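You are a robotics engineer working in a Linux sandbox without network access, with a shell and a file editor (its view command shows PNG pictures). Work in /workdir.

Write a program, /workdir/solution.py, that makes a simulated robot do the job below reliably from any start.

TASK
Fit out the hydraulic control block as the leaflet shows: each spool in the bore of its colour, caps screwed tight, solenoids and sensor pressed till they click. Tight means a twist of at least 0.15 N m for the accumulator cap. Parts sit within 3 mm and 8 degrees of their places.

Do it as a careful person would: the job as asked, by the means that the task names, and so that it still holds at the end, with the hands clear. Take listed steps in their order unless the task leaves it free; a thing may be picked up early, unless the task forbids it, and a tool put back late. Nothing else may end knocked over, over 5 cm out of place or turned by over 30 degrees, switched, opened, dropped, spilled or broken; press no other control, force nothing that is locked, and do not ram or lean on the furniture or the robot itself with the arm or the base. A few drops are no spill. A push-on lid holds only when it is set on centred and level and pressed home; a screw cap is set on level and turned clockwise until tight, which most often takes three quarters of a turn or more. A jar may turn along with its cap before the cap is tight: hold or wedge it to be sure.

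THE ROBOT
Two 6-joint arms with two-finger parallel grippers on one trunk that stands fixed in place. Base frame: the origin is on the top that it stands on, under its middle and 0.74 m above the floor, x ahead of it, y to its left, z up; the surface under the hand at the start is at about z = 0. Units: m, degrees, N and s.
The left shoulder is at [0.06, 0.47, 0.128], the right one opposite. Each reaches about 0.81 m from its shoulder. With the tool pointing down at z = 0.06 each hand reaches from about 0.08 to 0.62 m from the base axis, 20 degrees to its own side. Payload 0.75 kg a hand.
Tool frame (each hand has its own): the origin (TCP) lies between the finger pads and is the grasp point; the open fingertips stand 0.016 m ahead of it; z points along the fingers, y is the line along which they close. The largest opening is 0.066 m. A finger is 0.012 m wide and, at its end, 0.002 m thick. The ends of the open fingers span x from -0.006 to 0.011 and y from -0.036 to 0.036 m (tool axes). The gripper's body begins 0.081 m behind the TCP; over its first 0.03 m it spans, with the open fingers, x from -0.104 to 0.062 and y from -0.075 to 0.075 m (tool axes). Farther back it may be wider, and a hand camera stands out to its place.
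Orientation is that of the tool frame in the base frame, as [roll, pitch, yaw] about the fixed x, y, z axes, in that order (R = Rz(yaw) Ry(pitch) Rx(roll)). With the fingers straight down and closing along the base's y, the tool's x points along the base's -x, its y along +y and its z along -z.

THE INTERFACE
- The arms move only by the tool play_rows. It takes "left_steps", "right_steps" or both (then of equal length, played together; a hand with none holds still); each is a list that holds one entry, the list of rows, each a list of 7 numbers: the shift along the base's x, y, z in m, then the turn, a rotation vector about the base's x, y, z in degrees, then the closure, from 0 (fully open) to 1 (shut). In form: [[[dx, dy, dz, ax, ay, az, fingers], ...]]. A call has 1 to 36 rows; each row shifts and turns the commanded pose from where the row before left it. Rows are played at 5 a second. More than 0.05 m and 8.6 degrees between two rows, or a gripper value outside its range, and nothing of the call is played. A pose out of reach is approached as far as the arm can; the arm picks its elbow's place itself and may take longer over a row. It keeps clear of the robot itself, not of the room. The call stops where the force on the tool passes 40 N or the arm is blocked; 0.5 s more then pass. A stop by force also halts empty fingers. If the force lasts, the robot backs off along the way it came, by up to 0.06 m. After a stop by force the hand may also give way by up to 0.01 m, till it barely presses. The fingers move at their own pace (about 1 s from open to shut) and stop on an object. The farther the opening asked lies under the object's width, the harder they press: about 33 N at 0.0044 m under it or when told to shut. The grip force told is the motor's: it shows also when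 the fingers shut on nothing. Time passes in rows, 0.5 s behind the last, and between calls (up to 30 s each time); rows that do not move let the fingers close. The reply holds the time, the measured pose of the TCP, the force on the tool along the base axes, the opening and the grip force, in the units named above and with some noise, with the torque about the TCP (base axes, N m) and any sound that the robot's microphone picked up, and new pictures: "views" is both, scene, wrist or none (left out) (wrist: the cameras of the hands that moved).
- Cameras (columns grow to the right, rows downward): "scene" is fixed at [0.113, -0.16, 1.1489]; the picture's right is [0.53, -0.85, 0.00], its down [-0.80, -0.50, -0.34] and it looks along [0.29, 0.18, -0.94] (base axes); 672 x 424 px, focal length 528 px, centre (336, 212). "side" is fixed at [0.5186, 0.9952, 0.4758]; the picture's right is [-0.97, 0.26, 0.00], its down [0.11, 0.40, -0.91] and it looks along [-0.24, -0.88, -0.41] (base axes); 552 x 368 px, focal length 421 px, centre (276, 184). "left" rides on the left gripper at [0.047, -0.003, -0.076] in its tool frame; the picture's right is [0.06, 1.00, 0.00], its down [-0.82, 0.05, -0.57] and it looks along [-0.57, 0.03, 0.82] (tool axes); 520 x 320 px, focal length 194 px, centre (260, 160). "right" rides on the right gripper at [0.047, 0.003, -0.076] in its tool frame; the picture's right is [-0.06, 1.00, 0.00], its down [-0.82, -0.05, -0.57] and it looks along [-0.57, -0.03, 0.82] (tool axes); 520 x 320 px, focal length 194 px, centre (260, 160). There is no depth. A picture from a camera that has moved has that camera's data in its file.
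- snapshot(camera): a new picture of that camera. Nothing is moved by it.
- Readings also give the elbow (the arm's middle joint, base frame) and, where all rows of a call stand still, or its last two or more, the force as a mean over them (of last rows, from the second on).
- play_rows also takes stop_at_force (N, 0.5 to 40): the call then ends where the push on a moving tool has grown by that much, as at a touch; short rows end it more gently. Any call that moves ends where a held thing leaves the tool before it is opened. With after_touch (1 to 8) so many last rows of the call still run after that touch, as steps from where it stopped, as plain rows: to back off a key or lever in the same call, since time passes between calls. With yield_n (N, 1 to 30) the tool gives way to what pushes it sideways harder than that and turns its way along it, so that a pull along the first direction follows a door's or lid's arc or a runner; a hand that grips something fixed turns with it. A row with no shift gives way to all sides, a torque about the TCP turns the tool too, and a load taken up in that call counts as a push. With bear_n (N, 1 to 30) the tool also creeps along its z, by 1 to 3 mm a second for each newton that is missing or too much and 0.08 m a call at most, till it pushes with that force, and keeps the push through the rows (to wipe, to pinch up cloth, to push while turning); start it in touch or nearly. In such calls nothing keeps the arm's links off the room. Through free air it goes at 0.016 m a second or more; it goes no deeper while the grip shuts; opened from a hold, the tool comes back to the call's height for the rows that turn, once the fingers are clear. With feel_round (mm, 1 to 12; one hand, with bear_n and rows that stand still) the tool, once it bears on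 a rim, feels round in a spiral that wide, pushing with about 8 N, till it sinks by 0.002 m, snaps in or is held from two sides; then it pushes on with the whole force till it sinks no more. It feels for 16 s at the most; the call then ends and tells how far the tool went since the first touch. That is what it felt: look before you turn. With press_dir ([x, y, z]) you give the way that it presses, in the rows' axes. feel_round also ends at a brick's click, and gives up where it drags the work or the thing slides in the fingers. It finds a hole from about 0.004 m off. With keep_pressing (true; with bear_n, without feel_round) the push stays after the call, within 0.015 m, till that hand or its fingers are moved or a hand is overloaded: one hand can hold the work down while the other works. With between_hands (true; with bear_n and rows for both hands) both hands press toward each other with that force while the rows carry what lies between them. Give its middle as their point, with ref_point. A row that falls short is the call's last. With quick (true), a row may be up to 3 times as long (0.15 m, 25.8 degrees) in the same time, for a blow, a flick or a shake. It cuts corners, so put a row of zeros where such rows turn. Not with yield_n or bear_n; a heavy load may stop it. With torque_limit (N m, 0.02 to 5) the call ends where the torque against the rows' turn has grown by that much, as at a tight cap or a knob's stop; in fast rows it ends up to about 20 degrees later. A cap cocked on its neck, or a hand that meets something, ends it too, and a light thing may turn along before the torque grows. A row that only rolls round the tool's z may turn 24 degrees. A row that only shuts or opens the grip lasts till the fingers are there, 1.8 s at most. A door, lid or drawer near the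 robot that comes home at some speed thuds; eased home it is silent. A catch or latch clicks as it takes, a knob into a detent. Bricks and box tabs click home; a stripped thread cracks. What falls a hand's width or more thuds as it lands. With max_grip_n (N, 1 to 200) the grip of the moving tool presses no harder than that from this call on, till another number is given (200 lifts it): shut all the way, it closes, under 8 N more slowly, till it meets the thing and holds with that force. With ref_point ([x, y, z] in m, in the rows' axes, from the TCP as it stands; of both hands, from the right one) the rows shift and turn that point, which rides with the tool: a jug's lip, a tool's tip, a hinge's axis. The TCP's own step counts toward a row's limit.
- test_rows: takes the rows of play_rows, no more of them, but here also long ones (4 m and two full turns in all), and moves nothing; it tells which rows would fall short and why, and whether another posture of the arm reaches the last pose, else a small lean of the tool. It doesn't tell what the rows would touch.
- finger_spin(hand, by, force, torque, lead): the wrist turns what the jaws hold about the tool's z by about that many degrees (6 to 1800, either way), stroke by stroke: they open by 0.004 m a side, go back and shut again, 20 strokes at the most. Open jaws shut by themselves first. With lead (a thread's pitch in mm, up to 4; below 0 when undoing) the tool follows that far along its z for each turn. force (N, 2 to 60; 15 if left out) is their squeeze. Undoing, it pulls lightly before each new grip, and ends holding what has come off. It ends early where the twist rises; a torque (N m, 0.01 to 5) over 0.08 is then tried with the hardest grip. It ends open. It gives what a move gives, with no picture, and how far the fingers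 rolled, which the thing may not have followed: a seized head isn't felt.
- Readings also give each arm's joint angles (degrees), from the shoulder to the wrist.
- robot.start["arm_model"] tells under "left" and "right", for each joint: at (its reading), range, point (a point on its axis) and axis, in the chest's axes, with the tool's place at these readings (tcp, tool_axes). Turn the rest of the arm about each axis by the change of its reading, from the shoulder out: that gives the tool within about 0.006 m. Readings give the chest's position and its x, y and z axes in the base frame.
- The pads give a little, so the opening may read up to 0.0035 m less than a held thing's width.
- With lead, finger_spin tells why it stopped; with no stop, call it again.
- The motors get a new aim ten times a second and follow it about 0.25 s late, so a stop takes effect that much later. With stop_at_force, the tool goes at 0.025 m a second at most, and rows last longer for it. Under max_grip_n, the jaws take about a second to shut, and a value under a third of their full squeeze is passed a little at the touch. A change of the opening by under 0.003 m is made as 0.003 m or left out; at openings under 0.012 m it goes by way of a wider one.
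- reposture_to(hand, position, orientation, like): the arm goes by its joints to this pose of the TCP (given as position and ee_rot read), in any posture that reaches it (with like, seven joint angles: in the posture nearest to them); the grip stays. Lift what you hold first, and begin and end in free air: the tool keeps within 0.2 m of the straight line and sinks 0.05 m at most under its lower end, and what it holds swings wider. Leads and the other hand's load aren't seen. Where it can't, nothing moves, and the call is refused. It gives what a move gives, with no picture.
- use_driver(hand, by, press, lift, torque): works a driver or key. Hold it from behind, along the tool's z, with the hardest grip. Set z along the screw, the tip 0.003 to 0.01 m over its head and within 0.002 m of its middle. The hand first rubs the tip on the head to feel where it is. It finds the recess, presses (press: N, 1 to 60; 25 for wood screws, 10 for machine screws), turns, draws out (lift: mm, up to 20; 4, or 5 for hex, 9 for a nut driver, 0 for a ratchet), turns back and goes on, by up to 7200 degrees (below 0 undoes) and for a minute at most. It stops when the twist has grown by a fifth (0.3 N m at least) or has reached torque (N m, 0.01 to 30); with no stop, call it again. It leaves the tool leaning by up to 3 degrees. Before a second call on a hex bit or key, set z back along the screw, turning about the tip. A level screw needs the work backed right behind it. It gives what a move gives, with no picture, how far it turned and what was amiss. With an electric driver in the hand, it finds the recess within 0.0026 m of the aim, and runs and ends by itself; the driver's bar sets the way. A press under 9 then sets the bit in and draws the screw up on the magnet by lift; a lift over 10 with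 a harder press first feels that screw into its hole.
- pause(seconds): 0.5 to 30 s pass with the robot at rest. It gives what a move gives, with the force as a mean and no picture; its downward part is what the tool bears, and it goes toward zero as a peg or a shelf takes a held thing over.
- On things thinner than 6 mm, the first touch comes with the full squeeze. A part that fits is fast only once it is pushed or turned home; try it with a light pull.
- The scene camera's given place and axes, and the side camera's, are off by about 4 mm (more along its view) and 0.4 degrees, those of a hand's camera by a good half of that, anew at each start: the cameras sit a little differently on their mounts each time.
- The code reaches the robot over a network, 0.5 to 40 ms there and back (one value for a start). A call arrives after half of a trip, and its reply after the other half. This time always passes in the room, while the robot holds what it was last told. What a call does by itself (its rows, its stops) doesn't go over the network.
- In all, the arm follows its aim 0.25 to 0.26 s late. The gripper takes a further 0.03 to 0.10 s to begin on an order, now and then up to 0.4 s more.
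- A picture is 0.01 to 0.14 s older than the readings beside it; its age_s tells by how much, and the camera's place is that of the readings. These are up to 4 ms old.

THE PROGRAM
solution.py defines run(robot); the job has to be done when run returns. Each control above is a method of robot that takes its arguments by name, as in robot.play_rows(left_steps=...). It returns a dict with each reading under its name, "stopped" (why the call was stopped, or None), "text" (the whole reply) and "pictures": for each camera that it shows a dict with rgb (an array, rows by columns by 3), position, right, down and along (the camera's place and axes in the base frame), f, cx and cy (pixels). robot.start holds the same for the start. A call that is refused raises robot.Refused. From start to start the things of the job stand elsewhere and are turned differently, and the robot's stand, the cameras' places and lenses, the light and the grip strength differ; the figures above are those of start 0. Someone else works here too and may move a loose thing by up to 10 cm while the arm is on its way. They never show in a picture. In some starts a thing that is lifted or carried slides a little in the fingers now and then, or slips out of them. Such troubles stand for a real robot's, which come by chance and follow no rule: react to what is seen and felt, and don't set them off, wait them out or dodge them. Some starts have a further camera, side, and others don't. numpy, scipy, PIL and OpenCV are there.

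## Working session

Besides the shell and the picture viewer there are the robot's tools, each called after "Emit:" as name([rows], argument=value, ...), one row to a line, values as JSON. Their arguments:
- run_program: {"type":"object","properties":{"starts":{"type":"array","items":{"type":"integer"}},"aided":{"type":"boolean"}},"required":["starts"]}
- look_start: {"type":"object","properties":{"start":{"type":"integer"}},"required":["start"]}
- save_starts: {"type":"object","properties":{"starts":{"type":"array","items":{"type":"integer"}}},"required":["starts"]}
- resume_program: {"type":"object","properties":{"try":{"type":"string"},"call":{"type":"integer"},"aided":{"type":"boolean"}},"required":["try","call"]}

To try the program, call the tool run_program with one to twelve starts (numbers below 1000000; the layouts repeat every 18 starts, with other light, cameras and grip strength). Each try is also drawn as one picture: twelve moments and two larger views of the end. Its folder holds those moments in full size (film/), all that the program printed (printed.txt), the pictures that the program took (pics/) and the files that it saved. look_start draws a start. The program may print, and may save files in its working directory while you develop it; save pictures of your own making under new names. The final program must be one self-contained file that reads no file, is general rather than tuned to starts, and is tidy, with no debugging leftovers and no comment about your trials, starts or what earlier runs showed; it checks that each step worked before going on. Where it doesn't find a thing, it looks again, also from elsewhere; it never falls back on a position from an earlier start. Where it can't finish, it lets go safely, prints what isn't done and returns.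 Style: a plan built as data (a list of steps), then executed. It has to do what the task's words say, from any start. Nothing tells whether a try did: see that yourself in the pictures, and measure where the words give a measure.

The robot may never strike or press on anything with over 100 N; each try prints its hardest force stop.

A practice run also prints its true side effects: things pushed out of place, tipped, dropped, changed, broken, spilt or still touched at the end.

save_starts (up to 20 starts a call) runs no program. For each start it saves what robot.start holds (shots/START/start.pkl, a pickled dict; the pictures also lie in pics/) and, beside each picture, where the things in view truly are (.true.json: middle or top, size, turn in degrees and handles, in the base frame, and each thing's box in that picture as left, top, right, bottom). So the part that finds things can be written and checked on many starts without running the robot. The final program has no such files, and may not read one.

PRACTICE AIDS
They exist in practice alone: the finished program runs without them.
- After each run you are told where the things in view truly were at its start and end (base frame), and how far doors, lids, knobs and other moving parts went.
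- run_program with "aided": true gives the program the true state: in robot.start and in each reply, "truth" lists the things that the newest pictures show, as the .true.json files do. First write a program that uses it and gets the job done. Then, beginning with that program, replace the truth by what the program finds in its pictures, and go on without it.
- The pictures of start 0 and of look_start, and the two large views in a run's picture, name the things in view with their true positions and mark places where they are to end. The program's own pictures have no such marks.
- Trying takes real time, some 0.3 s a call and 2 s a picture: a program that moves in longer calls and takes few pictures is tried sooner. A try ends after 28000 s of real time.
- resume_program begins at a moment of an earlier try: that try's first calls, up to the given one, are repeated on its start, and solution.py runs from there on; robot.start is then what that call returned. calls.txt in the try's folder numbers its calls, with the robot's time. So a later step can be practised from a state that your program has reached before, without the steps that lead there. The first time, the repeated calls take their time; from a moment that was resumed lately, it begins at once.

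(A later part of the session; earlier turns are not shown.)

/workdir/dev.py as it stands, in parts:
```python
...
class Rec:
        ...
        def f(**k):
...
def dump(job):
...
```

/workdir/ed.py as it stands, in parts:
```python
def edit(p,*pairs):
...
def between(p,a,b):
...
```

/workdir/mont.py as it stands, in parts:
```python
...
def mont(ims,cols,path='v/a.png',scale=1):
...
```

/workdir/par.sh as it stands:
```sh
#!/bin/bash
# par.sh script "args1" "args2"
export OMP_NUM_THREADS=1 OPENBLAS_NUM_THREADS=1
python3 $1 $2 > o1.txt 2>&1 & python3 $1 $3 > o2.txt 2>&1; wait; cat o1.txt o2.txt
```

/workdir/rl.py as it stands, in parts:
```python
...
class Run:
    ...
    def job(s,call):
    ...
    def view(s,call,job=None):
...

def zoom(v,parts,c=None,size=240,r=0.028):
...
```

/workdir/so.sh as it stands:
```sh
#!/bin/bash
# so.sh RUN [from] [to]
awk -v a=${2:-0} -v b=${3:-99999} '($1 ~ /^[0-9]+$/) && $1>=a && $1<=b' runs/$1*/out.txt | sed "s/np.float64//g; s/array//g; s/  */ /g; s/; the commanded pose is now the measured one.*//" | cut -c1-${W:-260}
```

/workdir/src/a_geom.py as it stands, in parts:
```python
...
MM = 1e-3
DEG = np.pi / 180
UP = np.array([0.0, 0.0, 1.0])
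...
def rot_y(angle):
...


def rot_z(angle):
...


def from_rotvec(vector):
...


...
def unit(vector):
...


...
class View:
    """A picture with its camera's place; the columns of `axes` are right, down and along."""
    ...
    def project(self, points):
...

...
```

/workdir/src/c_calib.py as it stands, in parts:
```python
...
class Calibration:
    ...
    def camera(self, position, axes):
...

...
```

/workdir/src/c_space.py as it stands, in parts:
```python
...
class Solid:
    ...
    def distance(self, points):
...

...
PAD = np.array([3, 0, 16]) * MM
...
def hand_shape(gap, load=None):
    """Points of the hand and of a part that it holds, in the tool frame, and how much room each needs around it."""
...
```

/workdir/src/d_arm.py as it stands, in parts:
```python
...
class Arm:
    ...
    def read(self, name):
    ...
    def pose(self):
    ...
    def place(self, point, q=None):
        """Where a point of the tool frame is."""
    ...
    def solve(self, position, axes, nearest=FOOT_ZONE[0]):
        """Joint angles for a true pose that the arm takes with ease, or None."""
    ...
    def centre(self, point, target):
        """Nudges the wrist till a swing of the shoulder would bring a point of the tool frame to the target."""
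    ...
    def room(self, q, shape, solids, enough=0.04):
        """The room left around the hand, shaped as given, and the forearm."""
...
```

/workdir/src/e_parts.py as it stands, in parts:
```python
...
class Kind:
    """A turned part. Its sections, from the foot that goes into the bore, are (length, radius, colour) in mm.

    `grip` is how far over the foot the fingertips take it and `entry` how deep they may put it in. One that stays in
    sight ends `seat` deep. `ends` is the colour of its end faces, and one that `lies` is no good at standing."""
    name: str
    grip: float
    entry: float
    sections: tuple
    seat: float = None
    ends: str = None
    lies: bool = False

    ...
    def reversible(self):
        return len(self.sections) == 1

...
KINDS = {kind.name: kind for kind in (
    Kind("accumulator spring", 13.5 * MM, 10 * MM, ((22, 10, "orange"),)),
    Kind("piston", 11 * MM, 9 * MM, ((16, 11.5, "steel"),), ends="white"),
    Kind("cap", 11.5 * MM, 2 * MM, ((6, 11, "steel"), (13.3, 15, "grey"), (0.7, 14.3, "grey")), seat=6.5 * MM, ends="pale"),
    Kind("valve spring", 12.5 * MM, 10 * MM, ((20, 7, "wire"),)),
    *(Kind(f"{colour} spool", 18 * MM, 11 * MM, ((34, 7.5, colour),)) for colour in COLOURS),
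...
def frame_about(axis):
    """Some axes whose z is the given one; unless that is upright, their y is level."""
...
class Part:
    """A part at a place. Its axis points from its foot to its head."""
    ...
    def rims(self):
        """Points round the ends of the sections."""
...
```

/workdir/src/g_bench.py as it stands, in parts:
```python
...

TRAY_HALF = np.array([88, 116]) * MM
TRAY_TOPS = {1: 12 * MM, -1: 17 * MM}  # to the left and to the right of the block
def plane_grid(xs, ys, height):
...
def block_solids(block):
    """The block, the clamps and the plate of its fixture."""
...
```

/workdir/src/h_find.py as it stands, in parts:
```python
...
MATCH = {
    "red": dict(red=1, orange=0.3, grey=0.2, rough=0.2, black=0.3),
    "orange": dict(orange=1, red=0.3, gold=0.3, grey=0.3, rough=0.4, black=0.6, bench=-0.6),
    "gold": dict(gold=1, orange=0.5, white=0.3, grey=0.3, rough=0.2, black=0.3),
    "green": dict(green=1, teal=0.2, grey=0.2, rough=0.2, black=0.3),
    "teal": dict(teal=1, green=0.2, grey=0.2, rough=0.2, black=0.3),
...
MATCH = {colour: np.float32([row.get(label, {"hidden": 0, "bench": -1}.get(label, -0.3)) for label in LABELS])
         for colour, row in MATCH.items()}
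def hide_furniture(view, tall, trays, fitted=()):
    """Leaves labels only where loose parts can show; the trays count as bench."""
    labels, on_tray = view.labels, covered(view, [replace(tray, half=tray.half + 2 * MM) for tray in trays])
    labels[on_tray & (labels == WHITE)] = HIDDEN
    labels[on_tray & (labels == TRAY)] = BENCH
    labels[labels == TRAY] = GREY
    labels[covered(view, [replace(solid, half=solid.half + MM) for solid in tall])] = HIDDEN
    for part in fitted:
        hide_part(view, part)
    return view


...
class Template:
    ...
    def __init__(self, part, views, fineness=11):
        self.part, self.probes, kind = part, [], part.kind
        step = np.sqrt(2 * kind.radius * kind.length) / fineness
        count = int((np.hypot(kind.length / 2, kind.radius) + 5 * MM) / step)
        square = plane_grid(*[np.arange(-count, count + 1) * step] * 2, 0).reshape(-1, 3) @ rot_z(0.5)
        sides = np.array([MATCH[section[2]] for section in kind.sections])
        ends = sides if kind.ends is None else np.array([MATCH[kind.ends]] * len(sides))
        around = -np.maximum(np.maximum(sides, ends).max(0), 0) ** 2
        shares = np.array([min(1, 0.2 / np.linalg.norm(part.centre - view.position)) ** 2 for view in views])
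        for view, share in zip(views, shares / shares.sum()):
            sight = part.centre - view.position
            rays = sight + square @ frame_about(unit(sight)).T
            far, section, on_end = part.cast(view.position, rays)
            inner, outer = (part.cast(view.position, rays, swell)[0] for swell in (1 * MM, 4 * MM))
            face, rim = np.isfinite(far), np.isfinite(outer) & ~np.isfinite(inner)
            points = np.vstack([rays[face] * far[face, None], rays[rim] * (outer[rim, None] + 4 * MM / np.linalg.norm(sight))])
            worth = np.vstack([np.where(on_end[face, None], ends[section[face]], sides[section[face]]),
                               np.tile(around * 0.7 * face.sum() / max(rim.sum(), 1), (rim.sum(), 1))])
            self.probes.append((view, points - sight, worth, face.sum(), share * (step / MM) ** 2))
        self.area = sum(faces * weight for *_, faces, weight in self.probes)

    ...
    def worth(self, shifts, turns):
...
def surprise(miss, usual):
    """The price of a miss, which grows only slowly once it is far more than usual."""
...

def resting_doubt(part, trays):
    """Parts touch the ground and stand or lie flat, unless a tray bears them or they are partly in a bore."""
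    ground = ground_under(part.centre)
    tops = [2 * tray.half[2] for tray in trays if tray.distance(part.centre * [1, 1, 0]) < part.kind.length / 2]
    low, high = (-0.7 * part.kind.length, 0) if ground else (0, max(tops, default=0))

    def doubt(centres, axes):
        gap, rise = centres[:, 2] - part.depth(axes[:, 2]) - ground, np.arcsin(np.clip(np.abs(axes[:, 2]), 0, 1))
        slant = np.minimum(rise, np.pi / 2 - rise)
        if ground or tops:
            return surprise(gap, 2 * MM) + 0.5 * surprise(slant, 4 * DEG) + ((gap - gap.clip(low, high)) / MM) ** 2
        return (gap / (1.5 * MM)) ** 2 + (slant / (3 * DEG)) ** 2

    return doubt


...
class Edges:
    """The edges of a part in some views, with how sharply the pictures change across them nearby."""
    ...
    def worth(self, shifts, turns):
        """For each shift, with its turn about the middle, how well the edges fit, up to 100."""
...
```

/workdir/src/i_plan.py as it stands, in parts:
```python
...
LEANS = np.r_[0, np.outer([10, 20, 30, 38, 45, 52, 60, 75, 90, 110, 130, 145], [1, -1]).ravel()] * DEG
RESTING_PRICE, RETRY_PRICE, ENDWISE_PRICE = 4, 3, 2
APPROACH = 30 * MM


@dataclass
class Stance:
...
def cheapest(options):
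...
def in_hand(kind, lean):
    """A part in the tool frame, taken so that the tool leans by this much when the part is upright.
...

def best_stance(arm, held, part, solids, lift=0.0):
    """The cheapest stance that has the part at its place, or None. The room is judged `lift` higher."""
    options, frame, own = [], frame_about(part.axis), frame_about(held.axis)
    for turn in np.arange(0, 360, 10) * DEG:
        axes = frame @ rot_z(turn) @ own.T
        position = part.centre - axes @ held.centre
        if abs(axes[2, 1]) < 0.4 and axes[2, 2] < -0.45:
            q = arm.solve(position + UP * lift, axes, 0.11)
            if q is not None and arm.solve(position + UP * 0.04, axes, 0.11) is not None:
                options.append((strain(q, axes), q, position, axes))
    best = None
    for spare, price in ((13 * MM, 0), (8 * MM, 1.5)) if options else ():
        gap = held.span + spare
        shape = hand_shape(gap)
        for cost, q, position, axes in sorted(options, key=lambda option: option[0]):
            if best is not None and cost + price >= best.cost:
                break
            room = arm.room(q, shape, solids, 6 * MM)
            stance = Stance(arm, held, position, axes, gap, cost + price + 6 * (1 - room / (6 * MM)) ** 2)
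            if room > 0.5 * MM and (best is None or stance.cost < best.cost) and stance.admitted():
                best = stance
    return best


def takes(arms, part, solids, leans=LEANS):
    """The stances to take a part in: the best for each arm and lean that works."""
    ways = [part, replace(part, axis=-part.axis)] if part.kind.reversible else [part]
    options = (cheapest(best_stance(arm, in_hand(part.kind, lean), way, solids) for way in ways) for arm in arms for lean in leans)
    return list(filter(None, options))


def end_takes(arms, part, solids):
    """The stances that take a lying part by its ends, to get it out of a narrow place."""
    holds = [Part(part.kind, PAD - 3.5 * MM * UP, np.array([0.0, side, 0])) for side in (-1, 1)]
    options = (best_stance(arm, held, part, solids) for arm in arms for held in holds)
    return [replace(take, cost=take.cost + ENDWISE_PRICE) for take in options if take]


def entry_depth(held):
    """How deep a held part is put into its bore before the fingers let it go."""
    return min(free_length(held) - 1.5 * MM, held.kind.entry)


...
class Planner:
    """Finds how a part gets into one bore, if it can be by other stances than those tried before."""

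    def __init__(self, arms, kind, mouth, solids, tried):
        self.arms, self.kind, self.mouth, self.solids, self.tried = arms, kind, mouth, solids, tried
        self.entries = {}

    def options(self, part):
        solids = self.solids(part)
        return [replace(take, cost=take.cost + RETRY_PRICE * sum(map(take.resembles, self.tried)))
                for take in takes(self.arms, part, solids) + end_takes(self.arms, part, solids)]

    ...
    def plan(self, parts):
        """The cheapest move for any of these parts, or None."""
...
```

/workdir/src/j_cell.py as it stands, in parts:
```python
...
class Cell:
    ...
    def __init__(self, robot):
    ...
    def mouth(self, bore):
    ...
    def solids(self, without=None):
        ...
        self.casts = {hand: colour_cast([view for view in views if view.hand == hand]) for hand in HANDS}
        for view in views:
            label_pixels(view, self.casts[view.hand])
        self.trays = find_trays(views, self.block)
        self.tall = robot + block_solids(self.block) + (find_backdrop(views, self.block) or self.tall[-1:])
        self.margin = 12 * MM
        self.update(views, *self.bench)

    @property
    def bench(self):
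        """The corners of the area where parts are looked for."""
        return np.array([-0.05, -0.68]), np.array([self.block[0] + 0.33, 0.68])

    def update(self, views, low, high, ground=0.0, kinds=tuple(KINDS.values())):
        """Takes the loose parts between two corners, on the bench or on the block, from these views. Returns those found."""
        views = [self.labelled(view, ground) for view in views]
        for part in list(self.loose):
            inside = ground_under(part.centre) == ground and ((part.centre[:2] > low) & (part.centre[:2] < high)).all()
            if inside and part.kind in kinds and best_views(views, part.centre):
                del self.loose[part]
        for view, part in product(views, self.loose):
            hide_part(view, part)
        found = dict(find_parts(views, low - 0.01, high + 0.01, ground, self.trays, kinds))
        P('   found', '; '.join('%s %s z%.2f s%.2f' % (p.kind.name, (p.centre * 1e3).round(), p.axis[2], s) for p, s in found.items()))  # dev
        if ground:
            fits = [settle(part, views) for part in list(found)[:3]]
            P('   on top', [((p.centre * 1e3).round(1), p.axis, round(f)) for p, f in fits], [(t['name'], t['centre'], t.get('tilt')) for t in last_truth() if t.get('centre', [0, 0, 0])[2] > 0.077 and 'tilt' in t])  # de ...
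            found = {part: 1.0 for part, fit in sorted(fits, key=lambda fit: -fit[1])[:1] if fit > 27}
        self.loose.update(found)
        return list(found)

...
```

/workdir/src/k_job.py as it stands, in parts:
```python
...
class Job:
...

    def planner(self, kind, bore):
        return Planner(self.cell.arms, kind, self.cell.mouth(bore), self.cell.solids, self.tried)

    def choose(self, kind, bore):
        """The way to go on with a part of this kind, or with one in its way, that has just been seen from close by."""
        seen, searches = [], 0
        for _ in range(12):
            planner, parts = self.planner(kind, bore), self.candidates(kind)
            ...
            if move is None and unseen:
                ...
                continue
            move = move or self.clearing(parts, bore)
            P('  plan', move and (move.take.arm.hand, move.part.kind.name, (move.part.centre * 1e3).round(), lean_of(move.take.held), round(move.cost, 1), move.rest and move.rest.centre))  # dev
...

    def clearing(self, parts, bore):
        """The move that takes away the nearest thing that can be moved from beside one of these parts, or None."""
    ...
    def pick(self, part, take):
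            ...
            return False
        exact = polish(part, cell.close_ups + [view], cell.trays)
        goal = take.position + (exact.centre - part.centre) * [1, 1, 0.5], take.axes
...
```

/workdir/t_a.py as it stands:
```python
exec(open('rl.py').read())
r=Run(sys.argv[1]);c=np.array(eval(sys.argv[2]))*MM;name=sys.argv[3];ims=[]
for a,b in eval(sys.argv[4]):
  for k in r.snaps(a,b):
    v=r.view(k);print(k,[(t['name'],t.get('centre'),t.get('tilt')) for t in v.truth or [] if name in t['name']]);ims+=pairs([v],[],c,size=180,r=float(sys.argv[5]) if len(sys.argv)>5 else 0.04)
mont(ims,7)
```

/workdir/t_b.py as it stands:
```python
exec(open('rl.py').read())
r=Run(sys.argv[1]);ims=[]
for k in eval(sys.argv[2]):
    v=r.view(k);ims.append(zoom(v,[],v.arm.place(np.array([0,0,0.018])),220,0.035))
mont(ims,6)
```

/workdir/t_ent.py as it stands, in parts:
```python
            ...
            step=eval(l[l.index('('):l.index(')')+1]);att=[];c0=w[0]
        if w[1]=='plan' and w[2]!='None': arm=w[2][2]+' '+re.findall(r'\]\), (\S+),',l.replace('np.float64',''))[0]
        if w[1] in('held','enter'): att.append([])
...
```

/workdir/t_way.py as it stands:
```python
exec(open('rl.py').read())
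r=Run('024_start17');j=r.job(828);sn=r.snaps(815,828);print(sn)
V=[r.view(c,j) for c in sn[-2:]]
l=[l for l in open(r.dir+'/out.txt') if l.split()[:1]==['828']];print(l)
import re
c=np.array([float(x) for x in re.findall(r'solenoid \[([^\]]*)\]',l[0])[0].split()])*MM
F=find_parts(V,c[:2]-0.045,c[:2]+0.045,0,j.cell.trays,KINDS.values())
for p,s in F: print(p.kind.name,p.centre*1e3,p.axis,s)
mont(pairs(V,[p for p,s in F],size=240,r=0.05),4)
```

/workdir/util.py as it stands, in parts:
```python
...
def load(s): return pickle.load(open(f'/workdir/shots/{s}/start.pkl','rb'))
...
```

View /workdir/v/a.png

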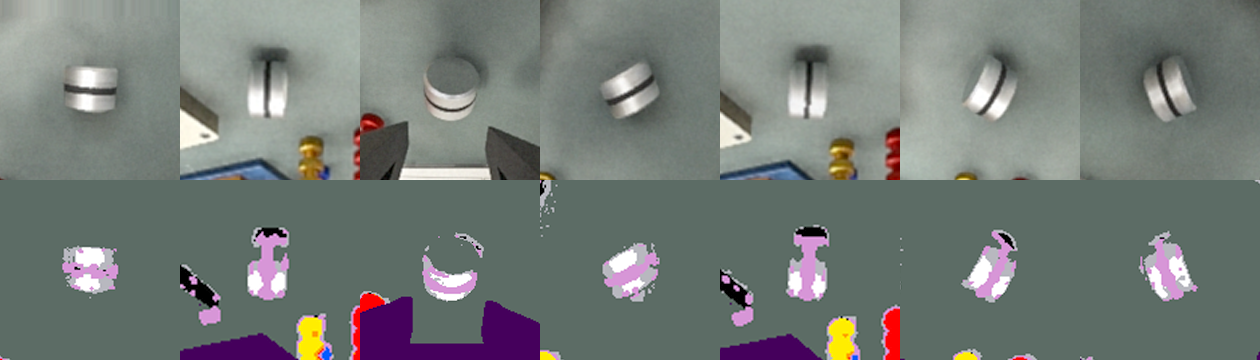

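```bash
cd /workdir && python3 t_b.py 025_start25 "[187,197,199,209,211,221,250,316]" 2>&1 | tail -2; cp v/a.png v/b.png; python3 t_a.py 025_start23 "322,-104,14" solenoid "[(777,782),(845,848)]" 0.09 | cut -c1-300; W=330 ./so.sh 025_start23 600 770 | grep "plan\|found\|=="
```

```text
780 [('shift solenoid', [0.306, 0.075, 0.095], 0), ('shift solenoid', [0.306, 0.125, 0.095], 0), ('shift solenoid', [0.306, 0.025, 0.095], 0)]
782 [('shift solenoid', [0.306, 0.075, 0.095], 0), ('shift solenoid', [0.306, 0.125, 0.095], 0), ('shift solenoid', [0.306, 0.025, 0.095], 0)]
846 [('shift solenoid', [0.306, 0.075, 0.095], 0), ('shift solenoid', [0.306, 0.125, 0.095], 0), ('shift solenoid', [0.306, 0.025, 0.095], 0)]
848 [('shift solenoid', [0.306, 0.075, 0.095], 0), ('shift solenoid', [0.306, 0.125, 0.095], 0), ('shift solenoid', [0.306, 0.025, 0.095], 0)]
 605 == ('put in', 'gold spool', 'gold') t1214 real1544
 605 plan ('left', 'gold spool', ([179., 122., 18.]), -10.0, (1.5), None)
 610 found gold spool [178. 121. 17.] z1.00 s0.85
 610 plan ('left', 'gold spool', ([178., 121., 17.]), -10.0, (1.5), None)
 631 == ('put in', 'solenoid', 'red') t1269 real1619
 631 plan ('right', 'solenoid', ([ 264., -373., 17.]), 90.0, (7.0), ([ 0.42, -0.02, 0.01]))
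 637 found solenoid [ 265. -372. 15.] z0.06 s0.42
 637 plan ('right', 'solenoid', ([ 265., -372., 15.]), 110.0, (9.2), ([0.42, 0.02, 0.01]))
 648 plan ('left', 'solenoid', ([420., 20., 14.]), -52.0, (2.4), None)
 654 found solenoid [418. 20. 14.] z-0.01 s0.53
 654 plan ('left', 'solenoid', ([418., 20., 14.]), -52.0, (2.4), None)
 672 == ('press home', 'solenoid', 'red') t1388 real1801
 677 == ('put in', 'solenoid', 'green') t1404 real1821
 677 plan ('right', 'solenoid', ([ 162., -218., 18.]), 110.0, (9.7), ([0.42, 0. , 0.01]))
 683 found solenoid [ 163. -218. 18.] z-0.34 s0.54
 683 plan ('right', 'solenoid', ([ 163., -218., 18.]), 110.0, (9.3), ([0.42, 0. , 0.01]))
 696 plan ('left', 'solenoid', ([420., 0., 14.]), -52.0, (2.7), None)
 702 found solenoid [421. 0. 13.] z-0.01 s0.70
 702 plan ('left', 'solenoid', ([421., 0., 13.]), -52.0, (3.2), None)
 720 == ('press home', 'solenoid', 'green') t1523 real2012
 728 == ('put in', 'solenoid', 'blue') t1543 real2037
 728 plan ('right', 'solenoid', ([ 158., -170., 14.]), 110.0, (13.8), ([ 0.42, -0.06, 0.01]))
 734 found solenoid [ 158. -170. 15.] z-0.02 s0.60
 734 plan ('right', 'solenoid', ([ 158., -170., 15.]), 110.0, (13.6), ([ 0.42, -0.06, 0.01]))
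 746 plan ('right', 'solenoid', ([420., -60., 14.]), -52.0, (3.6), None)
 751 found solenoid [415. -65. 13.] z0.01 s0.69
 751 plan ('right', 'solenoid', ([415., -65., 13.]), -52.0, (3.6), None)
 770 == ('press home', 'solenoid', 'blue') t1665 real2254
```

View /workdir/v/b.png

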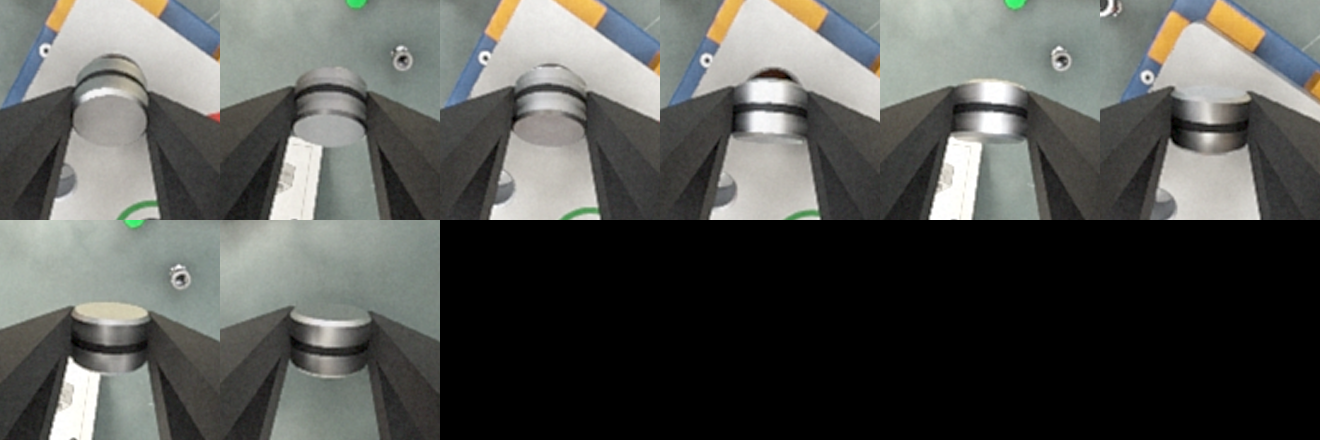

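View /workdir/v/a.png

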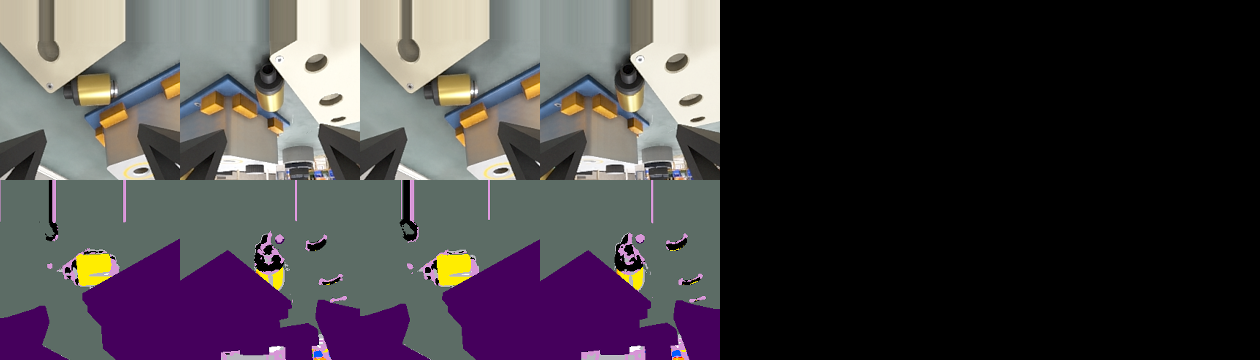

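```bash
cd /workdir && cat > t_c.py <<'EOF'
exec(open('rl.py').read())
r=Run('025_start23');j=r.job(908);c=j.cell
p=[p for p in c.loose if p.kind.name=='solenoid'][0];print(p.centre*1e3,p.axis,c.block);S=c.solids(p)
for s in S:
    d=s.distance(p.rims()).min()
    if d<0.04: print((s.centre*1e3).round(),(s.half*1e3).round(),round(d*1e3,1))
def best(arm,held,spare):
    frame,own=frame_about(p.axis),frame_about(held.axis);b=(-99,)
    for turn in np.arange(0,360,10)*DEG:
        axes=frame@rot_z(turn)@own.T;pos=p.centre-axes@held.centre
        if abs(axes[2,1])<0.6 and axes[2,2]<-0.45:
            q=arm.solve(pos,axes,0.11)
            if q is not None:
                sh=hand_shape(held.span+spare);rm=arm.room(q,sh,S,0.01)
                if rm*1e3>b[0]:
                    pts=sh[0]@axes.T+pos;k=np.argmin([(s.distance(pts)-sh[1]).min() for s in S]);w=np.argmin(S[k].distance(pts)-sh[1])
                    b=(round(rm*1e3,1),round(axes[2,1],2),k,(sh[0][w]*1e3).round())
    return b
for arm in c.arms:
  for g in (14,19,25,31,36):
    print(arm.hand,g,[(l,)+best(arm,in_hand(replace(p.kind,grip=g*MM),l*DEG),8*MM)[:3] for l in (-130,-110,-90,-60,-45,45,60,90,110,130) if best(arm,in_hand(replace(p.kind,grip=g*MM),l*DEG),8*MM)[0]>-4])
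  print([best(arm,Part(p.kind, PAD - 3.5 * MM * UP, np.array([0.0, side, 0])),8*MM) for side in(-1,1)])
im=np.zeros((500,500,3),'u1');g=plane_grid(np.arange(-250,250)*0.4*MM+p.centre[0],np.arange(-250,250)*0.4*MM+p.centre[1],0.005)
V=[r.view(k) for k in (780,782)];ims=[]
for v in V:
    im=zoom(v,[p],p.centre,500,0.07);u=v.project(p.centre);k=250/(v.f*0.07/((p.centre-v.position)@v.axes[:,2]))
    for s in S:
        if s.distance(p.centre)<0.05:
            top=np.array([[a,b,1] for a,b in((-1,-1),(-1,1),(1,1),(1,-1),(-1,-1))])*s.half@s.axes.T+s.centre
            L=np.vstack([np.linspace(a,b,200) for a,b in zip(top,top[1:])])
            for x in (v.project(L)-u)*k+250:
                if abs(x).max()<2000: cv2.circle(im,tuple(x.astype(int).tolist()),1,(0,255,0),-1)
    ims.append(im)
mont(ims,2)
EOF
python3 t_c.py 2>&1 | sed 's/np.float64//g; s/np.int64//g' | cut -c1-330
```

```text
[ 321.21 -103.8    13.87] [ 0.91 -0.42 -0.01] [ 0.28  0.05 -0.01]
[282.  47.  38.] [ 55. 105.  38.] 26.0
[282.  47.  14.] [ 66. 116.  14.] 15.0
[282.  47.   5.] [ 70. 122.   5.] 9.8
[ 269. -237.    8.] [ 88. 116.   8.] -1.5
left 14 []
left 19 []
left 25 []
left 31 []
left 36 []
[((-20.2), (0.01), (6), array([-29.,  56., -45.])), ((-17.2), (-0.01), (6), array([ 27., -56., -45.]))]
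right 14 [(-90, (-0.9), (-0.17), (13)), (-60, (-1.9), (0.0), (13)), (-45, (-0.0), (0.34), (7)), (60, (-0.9), (-0.17), (13)), (90, (-1.3), (0.34), (13)), (110, (-1.7), (0.34), (6))]
right 19 [(-110, (-3.6), (-0.34), (6)), (-90, (-2.6), (-0.34), (13)), (-60, (-0.7), (0.17), (13)), (-45, (-0.7), (0.34), (13)), (60, (-1.0), (-0.34), (13)), (90, (-3.4), (0.34), (13)), (110, (-3.0), (0.34), (13))]
right 25 [(-90, (-3.9), (-0.17), (13)), (-60, (-2.6), (0.5), (7)), (-45, (-2.8), (0.5), (13)), (60, (-2.4), (-0.5), (7)), (90, (-3.9), (0.17), (13))]
right 31 [(-60, (-2.5), (0.5), (13)), (-45, (-2.9), (0.5), (13)), (60, (-2.5), (-0.5), (13))]
right 36 [(-60, (-2.5), (0.5), (13)), (-45, (-3.0), (0.5), (13)), (60, (-2.5), (-0.5), (13))]
[((-0.6), (0.01), (13), array([  9., -33.,  16.])), ((-2.6), (-0.01), (13), array([-6., 35.,  8.]))]
```

View /workdir/v/a.png

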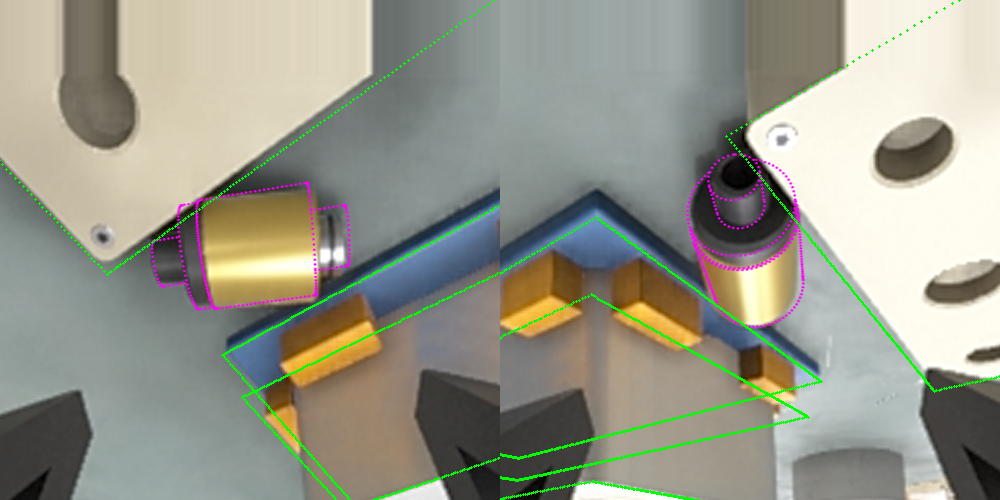

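```bash
cd /workdir && cat > e_tmp.py <<'EOF'
from ed import *
edit('src/g_bench.py',("np.array([88, 116])","np.array([87, 115])"))
edit('src/e_parts.py',
 ('''((16, 11.5, "steel"),), ends="white")''','''((6.5, 11.5, "steel"), (3, 11.5, "black"), (6.5, 11.5, "steel")), ends="white")'''),
 ("return len(self.sections) == 1","return self.sections == self.sections[::-1]"))
P='src/i_plan.py'
edit(P,
 ('''def best_stance(arm, held, part, solids, lift=0.0):
    """The cheapest stance that has the part at its place, or None. The room is judged `lift` higher."""''',
  '''def best_stance(arm, held, part, solids, lift=0.0, least=ROOM):
    """The cheapest stance that has the part at its place with at least so much room, judged `lift` higher, or None."""'''),
 ("if room > 0.5 * MM and","if room > least and"),
 ("APPROACH = 30 * MM\n","APPROACH = 30 * MM\n# The room that the hand asks for, and the room with which it makes do where it may only brush past furniture.\nROOM, BRUSHING = 0.5 * MM, -2.5 * MM\n"),
 ("def takes(arms, part, solids, leans=LEANS):","def takes(arms, part, solids, leans=LEANS, least=ROOM):"),
 ('''    options = (cheapest(best_stance(arm, in_hand(part.kind, lean), way, solids) for way in ways) for arm in arms for lean in leans)
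''','''    options = (cheapest(best_stance(arm, in_hand(part.kind, lean), way, solids, least=least) for way in ways)
               for arm in arms for lean in leans)
'''),
 (between(P,'def end_takes(','def entry_depth'),
  '''def end_takes(arms, part, solids, least):
    """The stances that take a lying part by its ends, deeply or just by their upper halves, to get it out of a narrow place."""
    options = []
    for arm, side, (reach, price) in product(arms, (-1.0, 1.0), ((3.5 * MM, 2), (-1.5 * MM, 5))):
        take = best_stance(arm, Part(part.kind, PAD - reach * UP, np.array([0, side, 0])), part, solids, least=least)
        options += [replace(take, cost=take.cost + price)] if take else []
    return options


'''),
 ("RESTING_PRICE, RETRY_PRICE, ENDWISE_PRICE = 4, 3, 2","RESTING_PRICE, RETRY_PRICE = 4, 3"),
 ('''    def __init__(self, arms, kind, mouth, solids, tried):
        self.arms, self.kind, self.mouth, self.solids, self.tried = arms, kind, mouth, solids, tried
        self.entries = {}''','''    def __init__(self, arms, kind, mouth, solids, tried, least):
        self.arms, self.kind, self.mouth, self.solids, self.tried = arms, kind, mouth, solids, tried
        self.least, self.entries = least, {}'''),
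 ('''        return [replace(take, cost=take.cost + RETRY_PRICE * sum(map(take.resembles, self.tried)))
                for take in takes(self.arms, part, solids) + end_takes(self.arms, part, solids)]''',
  '''        options = takes(self.arms, part, solids, least=self.least) + end_takes(self.arms, part, solids, self.least)
        return [replace(take, cost=take.cost + RETRY_PRICE * sum(map(take.resembles, self.tried))) for take in options]'''))
K='src/k_job.py'
edit(K,('''    def planner(self, kind, bore):
        return Planner(self.cell.arms, kind, self.cell.mouth(bore), self.cell.solids, self.tried)''',
 '''    def planner(self, kind, bore, least=ROOM):
        return Planner(self.cell.arms, kind, self.cell.mouth(bore), self.cell.solids, self.tried, least)'''),
 ("move = move or self.clearing(parts, bore)","move = move or self.clearing(parts, bore) or self.planner(kind, bore, BRUSHING).plan(parts)"),
 ("cell.close_ups + [view], cell.trays)","cell.close_ups + [view], cell.ledges)"))
edit('src/j_cell.py',("ground, self.trays, kinds))","ground, self.ledges, kinds))"),
 ('''    def update(self, views''','''    @property
    def ledges(self):
        """The low things that a part may lean on."""
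        return self.trays + block_solids(self.block)[-1:]

    def update(self, views'''))
s=open('src/h_find.py').read();i=s.index('def resting_doubt');s=s[:i]+s[i:].replace('trays','ledges').replace('a tray bears','a ledge bears').replace('tray.','ledge.').replace('for tray in','for ledge in');open('src/h_find.py','w').write(s)
edit('src/h_find.py',
 ('''        ends = sides if kind.ends is None else np.array([MATCH[kind.ends]] * len(sides))
''','''        ends = sides if kind.ends is None else np.array([MATCH[kind.ends]] * len(sides))
        if abs(part.axis[2]) < 0.5:
            sides, ends = np.maximum(sides, ends), sides
'''))
edit('src/e_parts.py',("`ends` is the colour of its end faces, and one","`ends` is the colour in which its upper faces mirror the light, and one"))
EOF
python3 e_tmp.py; python3 lint.py; sed -i 's/j.cell.trays/j.cell.ledges/g' t_find2.py t_plan2.py t_way.py
cat > t_held4.py <<'EOF'
exec(open('rl.py').read())
import re
def cases(name):
    r=Run(name);kind=None
    for l in open(r.dir+'/out.txt').read().splitlines():
        w=l.split()
        if len(w)<2: continue
        if w[1]=='plan' and w[2]!='None': kind=KINDS[re.findall(r"', '([^']*)'",l)[0]]
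        if w[1]=='held' and 'true' in w:
            m=re.match(r'.*held \[([^\]]*)\] (\S+) -> \[([^\]]*)\] (\S+) true \[([^\]]*)\] tilt (\S+)',l);f=lambda s:np.array(s.split(),float)*MM
            a=float(m[2])*DEG;c=int(w[0]);v=r.view(c);held=Part(kind,f(m[1]),np.array([-np.sin(a),0,-np.cos(a)]))
            yield dict(run=name,call=c,kind=kind.name,prior=(held.centre,held.axis),true=f(m[5]),tilt=float(m[6]),rgb=v.rgb,free=v.free,f=v.f,c=v.centre,cam=v.arm.calibration.camera(np.zeros(3),np.eye(3)),pose=v.arm.pose,park=v.arm.pose[0][2]>0.18)
D=[d for s in sys.argv[2:] for d in cases(f'025_start{s}')];pickle.dump(D,open(sys.argv[1],'wb'));print(len(D))
EOF
./par.sh t_held4.py "/tmp/h1.pkl 18 19 20 21 22 23" "/tmp/h2.pkl 24 25 26 30 32 35"
```

```text
unused global _
2182 lines, longest 138
150
164
```

```bash
cd /workdir && sed -i 's/sides, ends = np.maximum(sides, ends), sides/sides, ends = ends, sides/' src/h_find.py && cat > t_held5.py <<'EOF'
exec(open('rl.py').read())
def local(start,view):
    sight=unit((start.centre-view.position)*[1,0,1]);ways=np.array([np.cross([0,1,0],sight),[0,1,0],sight])
    spans=np.arange(-7,7.1,0.7)*MM,np.array([-0.5,0,0.5])*MM,np.arange(-6,6.1,2)*MM,np.arange(-9,10,3)*DEG
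    part=start
    for scale in (1,0.3,0.1):
        tries=np.stack(np.meshgrid(*spans),-1).reshape(-1,4)*[scale,scale**0.5,scale,scale]
        shifts,turns=tries[:,:3]@ways,Rotation.from_rotvec(tries[:,3:]*[0,1,0]).as_matrix()
        centres,axes,fit=part.centre+shifts,turns@part.axis,Edges(part,[view]).worth(shifts,turns)
        across,_,along=np.abs((centres-start.centre)@ways.T).T
        doubt=(centres[:,1]/(0.6*MM))**2+2*surprise(across,1.5*MM)+(along/np.maximum(MM,0.7*across))**2
        best=np.argmax(fit-doubt);part=Part(start.kind,centres[best],axes[best])
    return part,fit[best],doubt[best]
out=[]
for d in pickle.load(open(sys.argv[1],'rb')):
    held=Part(KINDS[d['kind']],*d['prior']);v=View(d['rgb'],*d['cam'],d['f'],d['c'],free=d['free']);R=d['pose'][1];res=[]
    for a in np.arange(-90,91,15):
        T=rot_y(a*DEG);piv=PAD-3*MM*UP;p,f,db=local(Part(held.kind,piv+T@(held.centre-piv),T@held.axis),v)
        ang=np.degrees(np.arctan2(np.cross(held.axis,p.axis)[1],held.axis@p.axis))
        res.append((ang,f,db,np.degrees(np.arccos((R@p.axis)[2])),*p.centre))
    out.append({**{k:d[k] for k in('run','call','kind','tilt','park','true')},'mine':np.degrees(np.arccos((R@held.axis)[2])),'res':np.array(res)})
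pickle.dump(out,open(sys.argv[1]+'.out','wb'))
EOF
time ./par.sh t_held5.py /tmp/h1.pkl /tmp/h2.pkl; cat > t_held6.py <<'EOF'
import pickle,numpy as np
D=pickle.load(open('/tmp/h1.pkl.out','rb'))+pickle.load(open('/tmp/h2.pkl.out','rb'))
for d in D:
    R=d['res'];val=R[:,1]-R[:,2];near=np.abs(R[:,0])<10;b=val.argmax();gain=val[b]-(val[near].max() if near.any() else 0)
    if (abs(R[b,0])>10 and gain>2) or abs(d['tilt']-d['mine'])>7: print(d['run'][9:],d['call'],d['kind'][:12],'park' if d['park'] else '    ','true %d prior %d | best %d -> tilt %d fit %.0f gain %.0f'%(d['tilt'],d['mine'],R[b,0],R[b,3],R[b,1],gain))
EOF
python3 t_held6.py
```

```text
18 159 accumulator       true 0 prior 0 | best -26 -> tilt 26 fit 64 gain 15
18 207 piston      true 1 prior 0 | best -22 -> tilt 22 fit 61 gain 5
18 466 valve spring      true 1 prior 0 | best -10 -> tilt 10 fit 52 gain 49
18 473 valve spring park true 10 prior 9 | best -24 -> tilt 33 fit 47 gain 8
18 475 valve spring      true 1 prior 0 | best -19 -> tilt 19 fit 46 gain 3
18 499 valve spring      true 0 prior 0 | best -22 -> tilt 22 fit 51 gain 10
18 624 gold spool      true 3 prior 0 | best -12 -> tilt 13 fit 66 gain 22
18 649 gold spool park true 6 prior 9 | best -14 -> tilt 24 fit 51 gain 4
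18 652 gold spool      true 2 prior 0 | best -18 -> tilt 18 fit 54 gain 9
19 174 accumulator       true 0 prior 0 | best 17 -> tilt 17 fit 49 gain 3
19 196 accumulator       true 0 prior 0 | best -14 -> tilt 14 fit 60 gain 10
19 247 piston      true 1 prior 0 | best -14 -> tilt 14 fit 61 gain 7
19 395 valve spring      true 2 prior 1 | best -21 -> tilt 21 fit 64 gain 24
19 465 valve spring      true 0 prior 0 | best -27 -> tilt 27 fit 36 gain 3
19 482 valve spring      true 1 prior 1 | best -20 -> tilt 20 fit 51 gain 5
19 594 blue spool      true 1 prior 0 | best -14 -> tilt 14 fit 64 gain 21
19 707 solenoid      true 1 prior 0 | best 12 -> tilt 12 fit 52 gain 44
20 137 accumulator       true 1 prior 0 | best -23 -> tilt 23 fit 58 gain 9
20 190 piston      true 1 prior 0 | best -17 -> tilt 18 fit 62 gain 15
20 491 valve spring      true 1 prior 0 | best -19 -> tilt 19 fit 51 gain 7
20 520 valve spring      true 1 prior 0 | best -19 -> tilt 19 fit 60 gain 15
20 701 blue spool      true 2 prior 0 | best -11 -> tilt 11 fit 63 gain 5
20 728 gold spool      true 2 prior 0 | best -20 -> tilt 21 fit 69 gain 26
21 210 accumulator       true 1 prior 0 | best -24 -> tilt 24 fit 59 gain 13
21 521 valve spring      true 0 prior 0 | best -20 -> tilt 20 fit 52 gain 7
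21 648 blue spool      true 0 prior 0 | best -23 -> tilt 24 fit 64 gain 13
22 150 accumulator       true 1 prior 0 | best -22 -> tilt 22 fit 63 gain 16
22 500 valve spring      true 1 prior 0 | best -19 -> tilt 19 fit 48 gain 7
22 535 valve spring      true 1 prior 0 | best -39 -> tilt 39 fit 32 gain 3
22 572 valve spring      true 1 prior 0 | best -38 -> tilt 37 fit 39 gain 38
22 589 valve spring      true 1 prior 0 | best -15 -> tilt 15 fit 44 gain 4
22 616 red spool      true 0 prior 0 | best -14 -> tilt 13 fit 66 gain 23
22 834 solenoid      true 90 prior 1 | best 16 -> tilt 16 fit 50 gain 0
22 836 solenoid park true 90 prior 38 | best 3 -> tilt 34 fit 46 gain 0
22 838 solenoid      true 90 prior 0 | best 0 -> tilt 0 fit 51 gain 0
23 137 accumulator       true 1 prior 0 | best -12 -> tilt 12 fit 63 gain 11
23 159 accumulator       true 0 prior 0 | best -21 -> tilt 21 fit 58 gain 10
23 359 valve spring      true 0 prior 0 | best -18 -> tilt 18 fit 48 gain 4
23 448 valve spring      true 3 prior 0 | best 30 -> tilt 30 fit 37 gain 36
23 550 red spool      true 1 prior 0 | best -11 -> tilt 11 fit 71 gain 14
24 407 valve spring      true 1 prior 0 | best -22 -> tilt 22 fit 49 gain 9
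24 544 green spool      true 1 prior 0 | best -11 -> tilt 11 fit 60 gain 3
24 811 solenoid park true 0 prior 37 | best 0 -> tilt 37 fit 52 gain 0
25 136 accumulator       true 1 prior 0 | best -23 -> tilt 24 fit 52 gain 6
25 159 accumulator       true 2 prior 0 | best -68 -> tilt 68 fit 58 gain 4
25 187 piston      true 26 prior 0 | best -10 -> tilt 10 fit 46 gain 45
25 197 piston park true 34 prior 9 | best 39 -> tilt 30 fit 45 gain 1
25 199 piston      true 43 prior 0 | best 39 -> tilt 39 fit 46 gain 45
25 209 piston      true 63 prior 0 | best -10 -> tilt 10 fit 53 gain 19
25 211 piston park true 54 prior 9 | best 60 -> tilt 51 fit 47 gain 11
25 213 piston      true 64 prior 0 | best 63 -> tilt 63 fit 47 gain 14
25 221 piston      true 86 prior 0 | best -102 -> tilt 102 fit 32 gain 11
25 229 piston      true 90 prior 0 | best 82 -> tilt 82 fit 30 gain 30
25 240 piston      true 90 prior 0 | best 82 -> tilt 82 fit 30 gain 13
25 250 piston park true 81 prior 10 | best 72 -> tilt 62 fit 32 gain 10
25 252 piston      true 91 prior 0 | best -19 -> tilt 19 fit 37 gain 17
25 260 piston      true 92 prior 0 | best -18 -> tilt 19 fit 38 gain 12
25 269 piston      true 91 prior 0 | best 72 -> tilt 72 fit 32 gain 19
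25 280 piston      true 93 prior 0 | best 43 -> tilt 43 fit 32 gain 19
25 289 piston      true 92 prior 0 | best 42 -> tilt 43 fit 32 gain 11
25 300 piston      true 94 prior 0 | best 44 -> tilt 44 fit 31 gain 16
25 307 piston      true 90 prior 0 | best 71 -> tilt 71 fit 33 gain 21
25 316 piston      true 92 prior 0 | best -99 -> tilt 99 fit 33 gain 8
26 136 accumulator       true 1 prior 0 | best -21 -> tilt 21 fit 56 gain 13
26 178 accumulator       true 0 prior 0 | best -11 -> tilt 11 fit 61 gain 4
26 226 piston      true 2 prior 0 | best -46 -> tilt 46 fit 53 gain 12
26 243 piston      true 2 prior 0 | best -20 -> tilt 20 fit 57 gain 15
26 245 piston park true 12 prior 12 | best -20 -> tilt 32 fit 64 gain 8
26 478 valve spring      true 1 prior 0 | best -20 -> tilt 20 fit 50 gain 11
26 522 valve spring      true 0 prior 0 | best -10 -> tilt 10 fit 57 gain 16
26 610 blue spool      true 1 prior 0 | best -31 -> tilt 31 fit 59 gain 7
26 654 gold spool      true 1 prior 0 | best 14 -> tilt 14 fit 47 gain 6
26 662 gold spool park true 46 prior 44 | best 15 -> tilt 29 fit 48 gain 3
26 698 solenoid      true 90 prior 0 | best 1 -> tilt 0 fit 41 gain 0
26 705 solenoid park true 90 prior 46 | best 2 -> tilt 43 fit 40 gain 0
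26 707 solenoid      true 90 prior 0 | best 0 -> tilt 0 fit 42 gain 0
26 915 solenoid      true 0 prior 0 | best 16 -> tilt 16 fit 46 gain 2
26 941 strainer      true 0 prior 0 | best -21 -> tilt 21 fit 52 gain 16
30 150 accumulator       true 0 prior 0 | best -24 -> tilt 24 fit 59 gain 11
30 178 accumulator       true 1 prior 0 | best -11 -> tilt 11 fit 61 gain 10
30 247 piston      true 1 prior 0 | best -19 -> tilt 19 fit 57 gain 25
30 419 valve spring      true 2 prior 0 | best -12 -> tilt 12 fit 49 gain 6
30 570 red spool      true 2 prior 0 | best -11 -> tilt 10 fit 60 gain 2
30 597 green spool      true 1 prior 0 | best -11 -> tilt 11 fit 63 gain 10
30 627 blue spool      true 0 prior 0 | best -21 -> tilt 20 fit 70 gain 20
32 202 piston      true 0 prior 0 | best -14 -> tilt 14 fit 66 gain 8
32 656 valve spring      true 2 prior 0 | best -21 -> tilt 21 fit 46 gain 6
32 673 valve spring      true 0 prior 0 | best -19 -> tilt 19 fit 50 gain 12
32 751 blue spool      true 1 prior 0 | best -14 -> tilt 14 fit 65 gain 16
32 767 blue spool park true 12 prior 19 | best -14 -> tilt 33 fit 71 gain 17
32 789 blue spool park true 18 prior 18 | best -14 -> tilt 32 fit 65 gain 6
32 792 blue spool      true 1 prior 0 | best -14 -> tilt 14 fit 69 gain 20
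35 136 accumulator       true 1 prior 0 | best -13 -> tilt 13 fit 59 gain 10
35 217 piston      true 1 prior 0 | best -12 -> tilt 13 fit 60 gain 4
35 371 valve spring park true 11 prior 9 | best -18 -> tilt 26 fit 46 gain 9
35 373 valve spring      true 0 prior 0 | best -20 -> tilt 21 fit 64 gain 24
35 380 valve spring park true 11 prior 10 | best -20 -> tilt 30 fit 62 gain 30
35 442 valve spring      true 0 prior 0 | best 31 -> tilt 31 fit 33 gain 2
35 499 red spool      true 5 prior 0 | best -17 -> tilt 17 fit 56 gain 10
35 528 green spool      true 1 prior 0 | best -11 -> tilt 11 fit 59 gain 2
real	8m8.796s
user	13m49.658s
sys	1m3.290s
```

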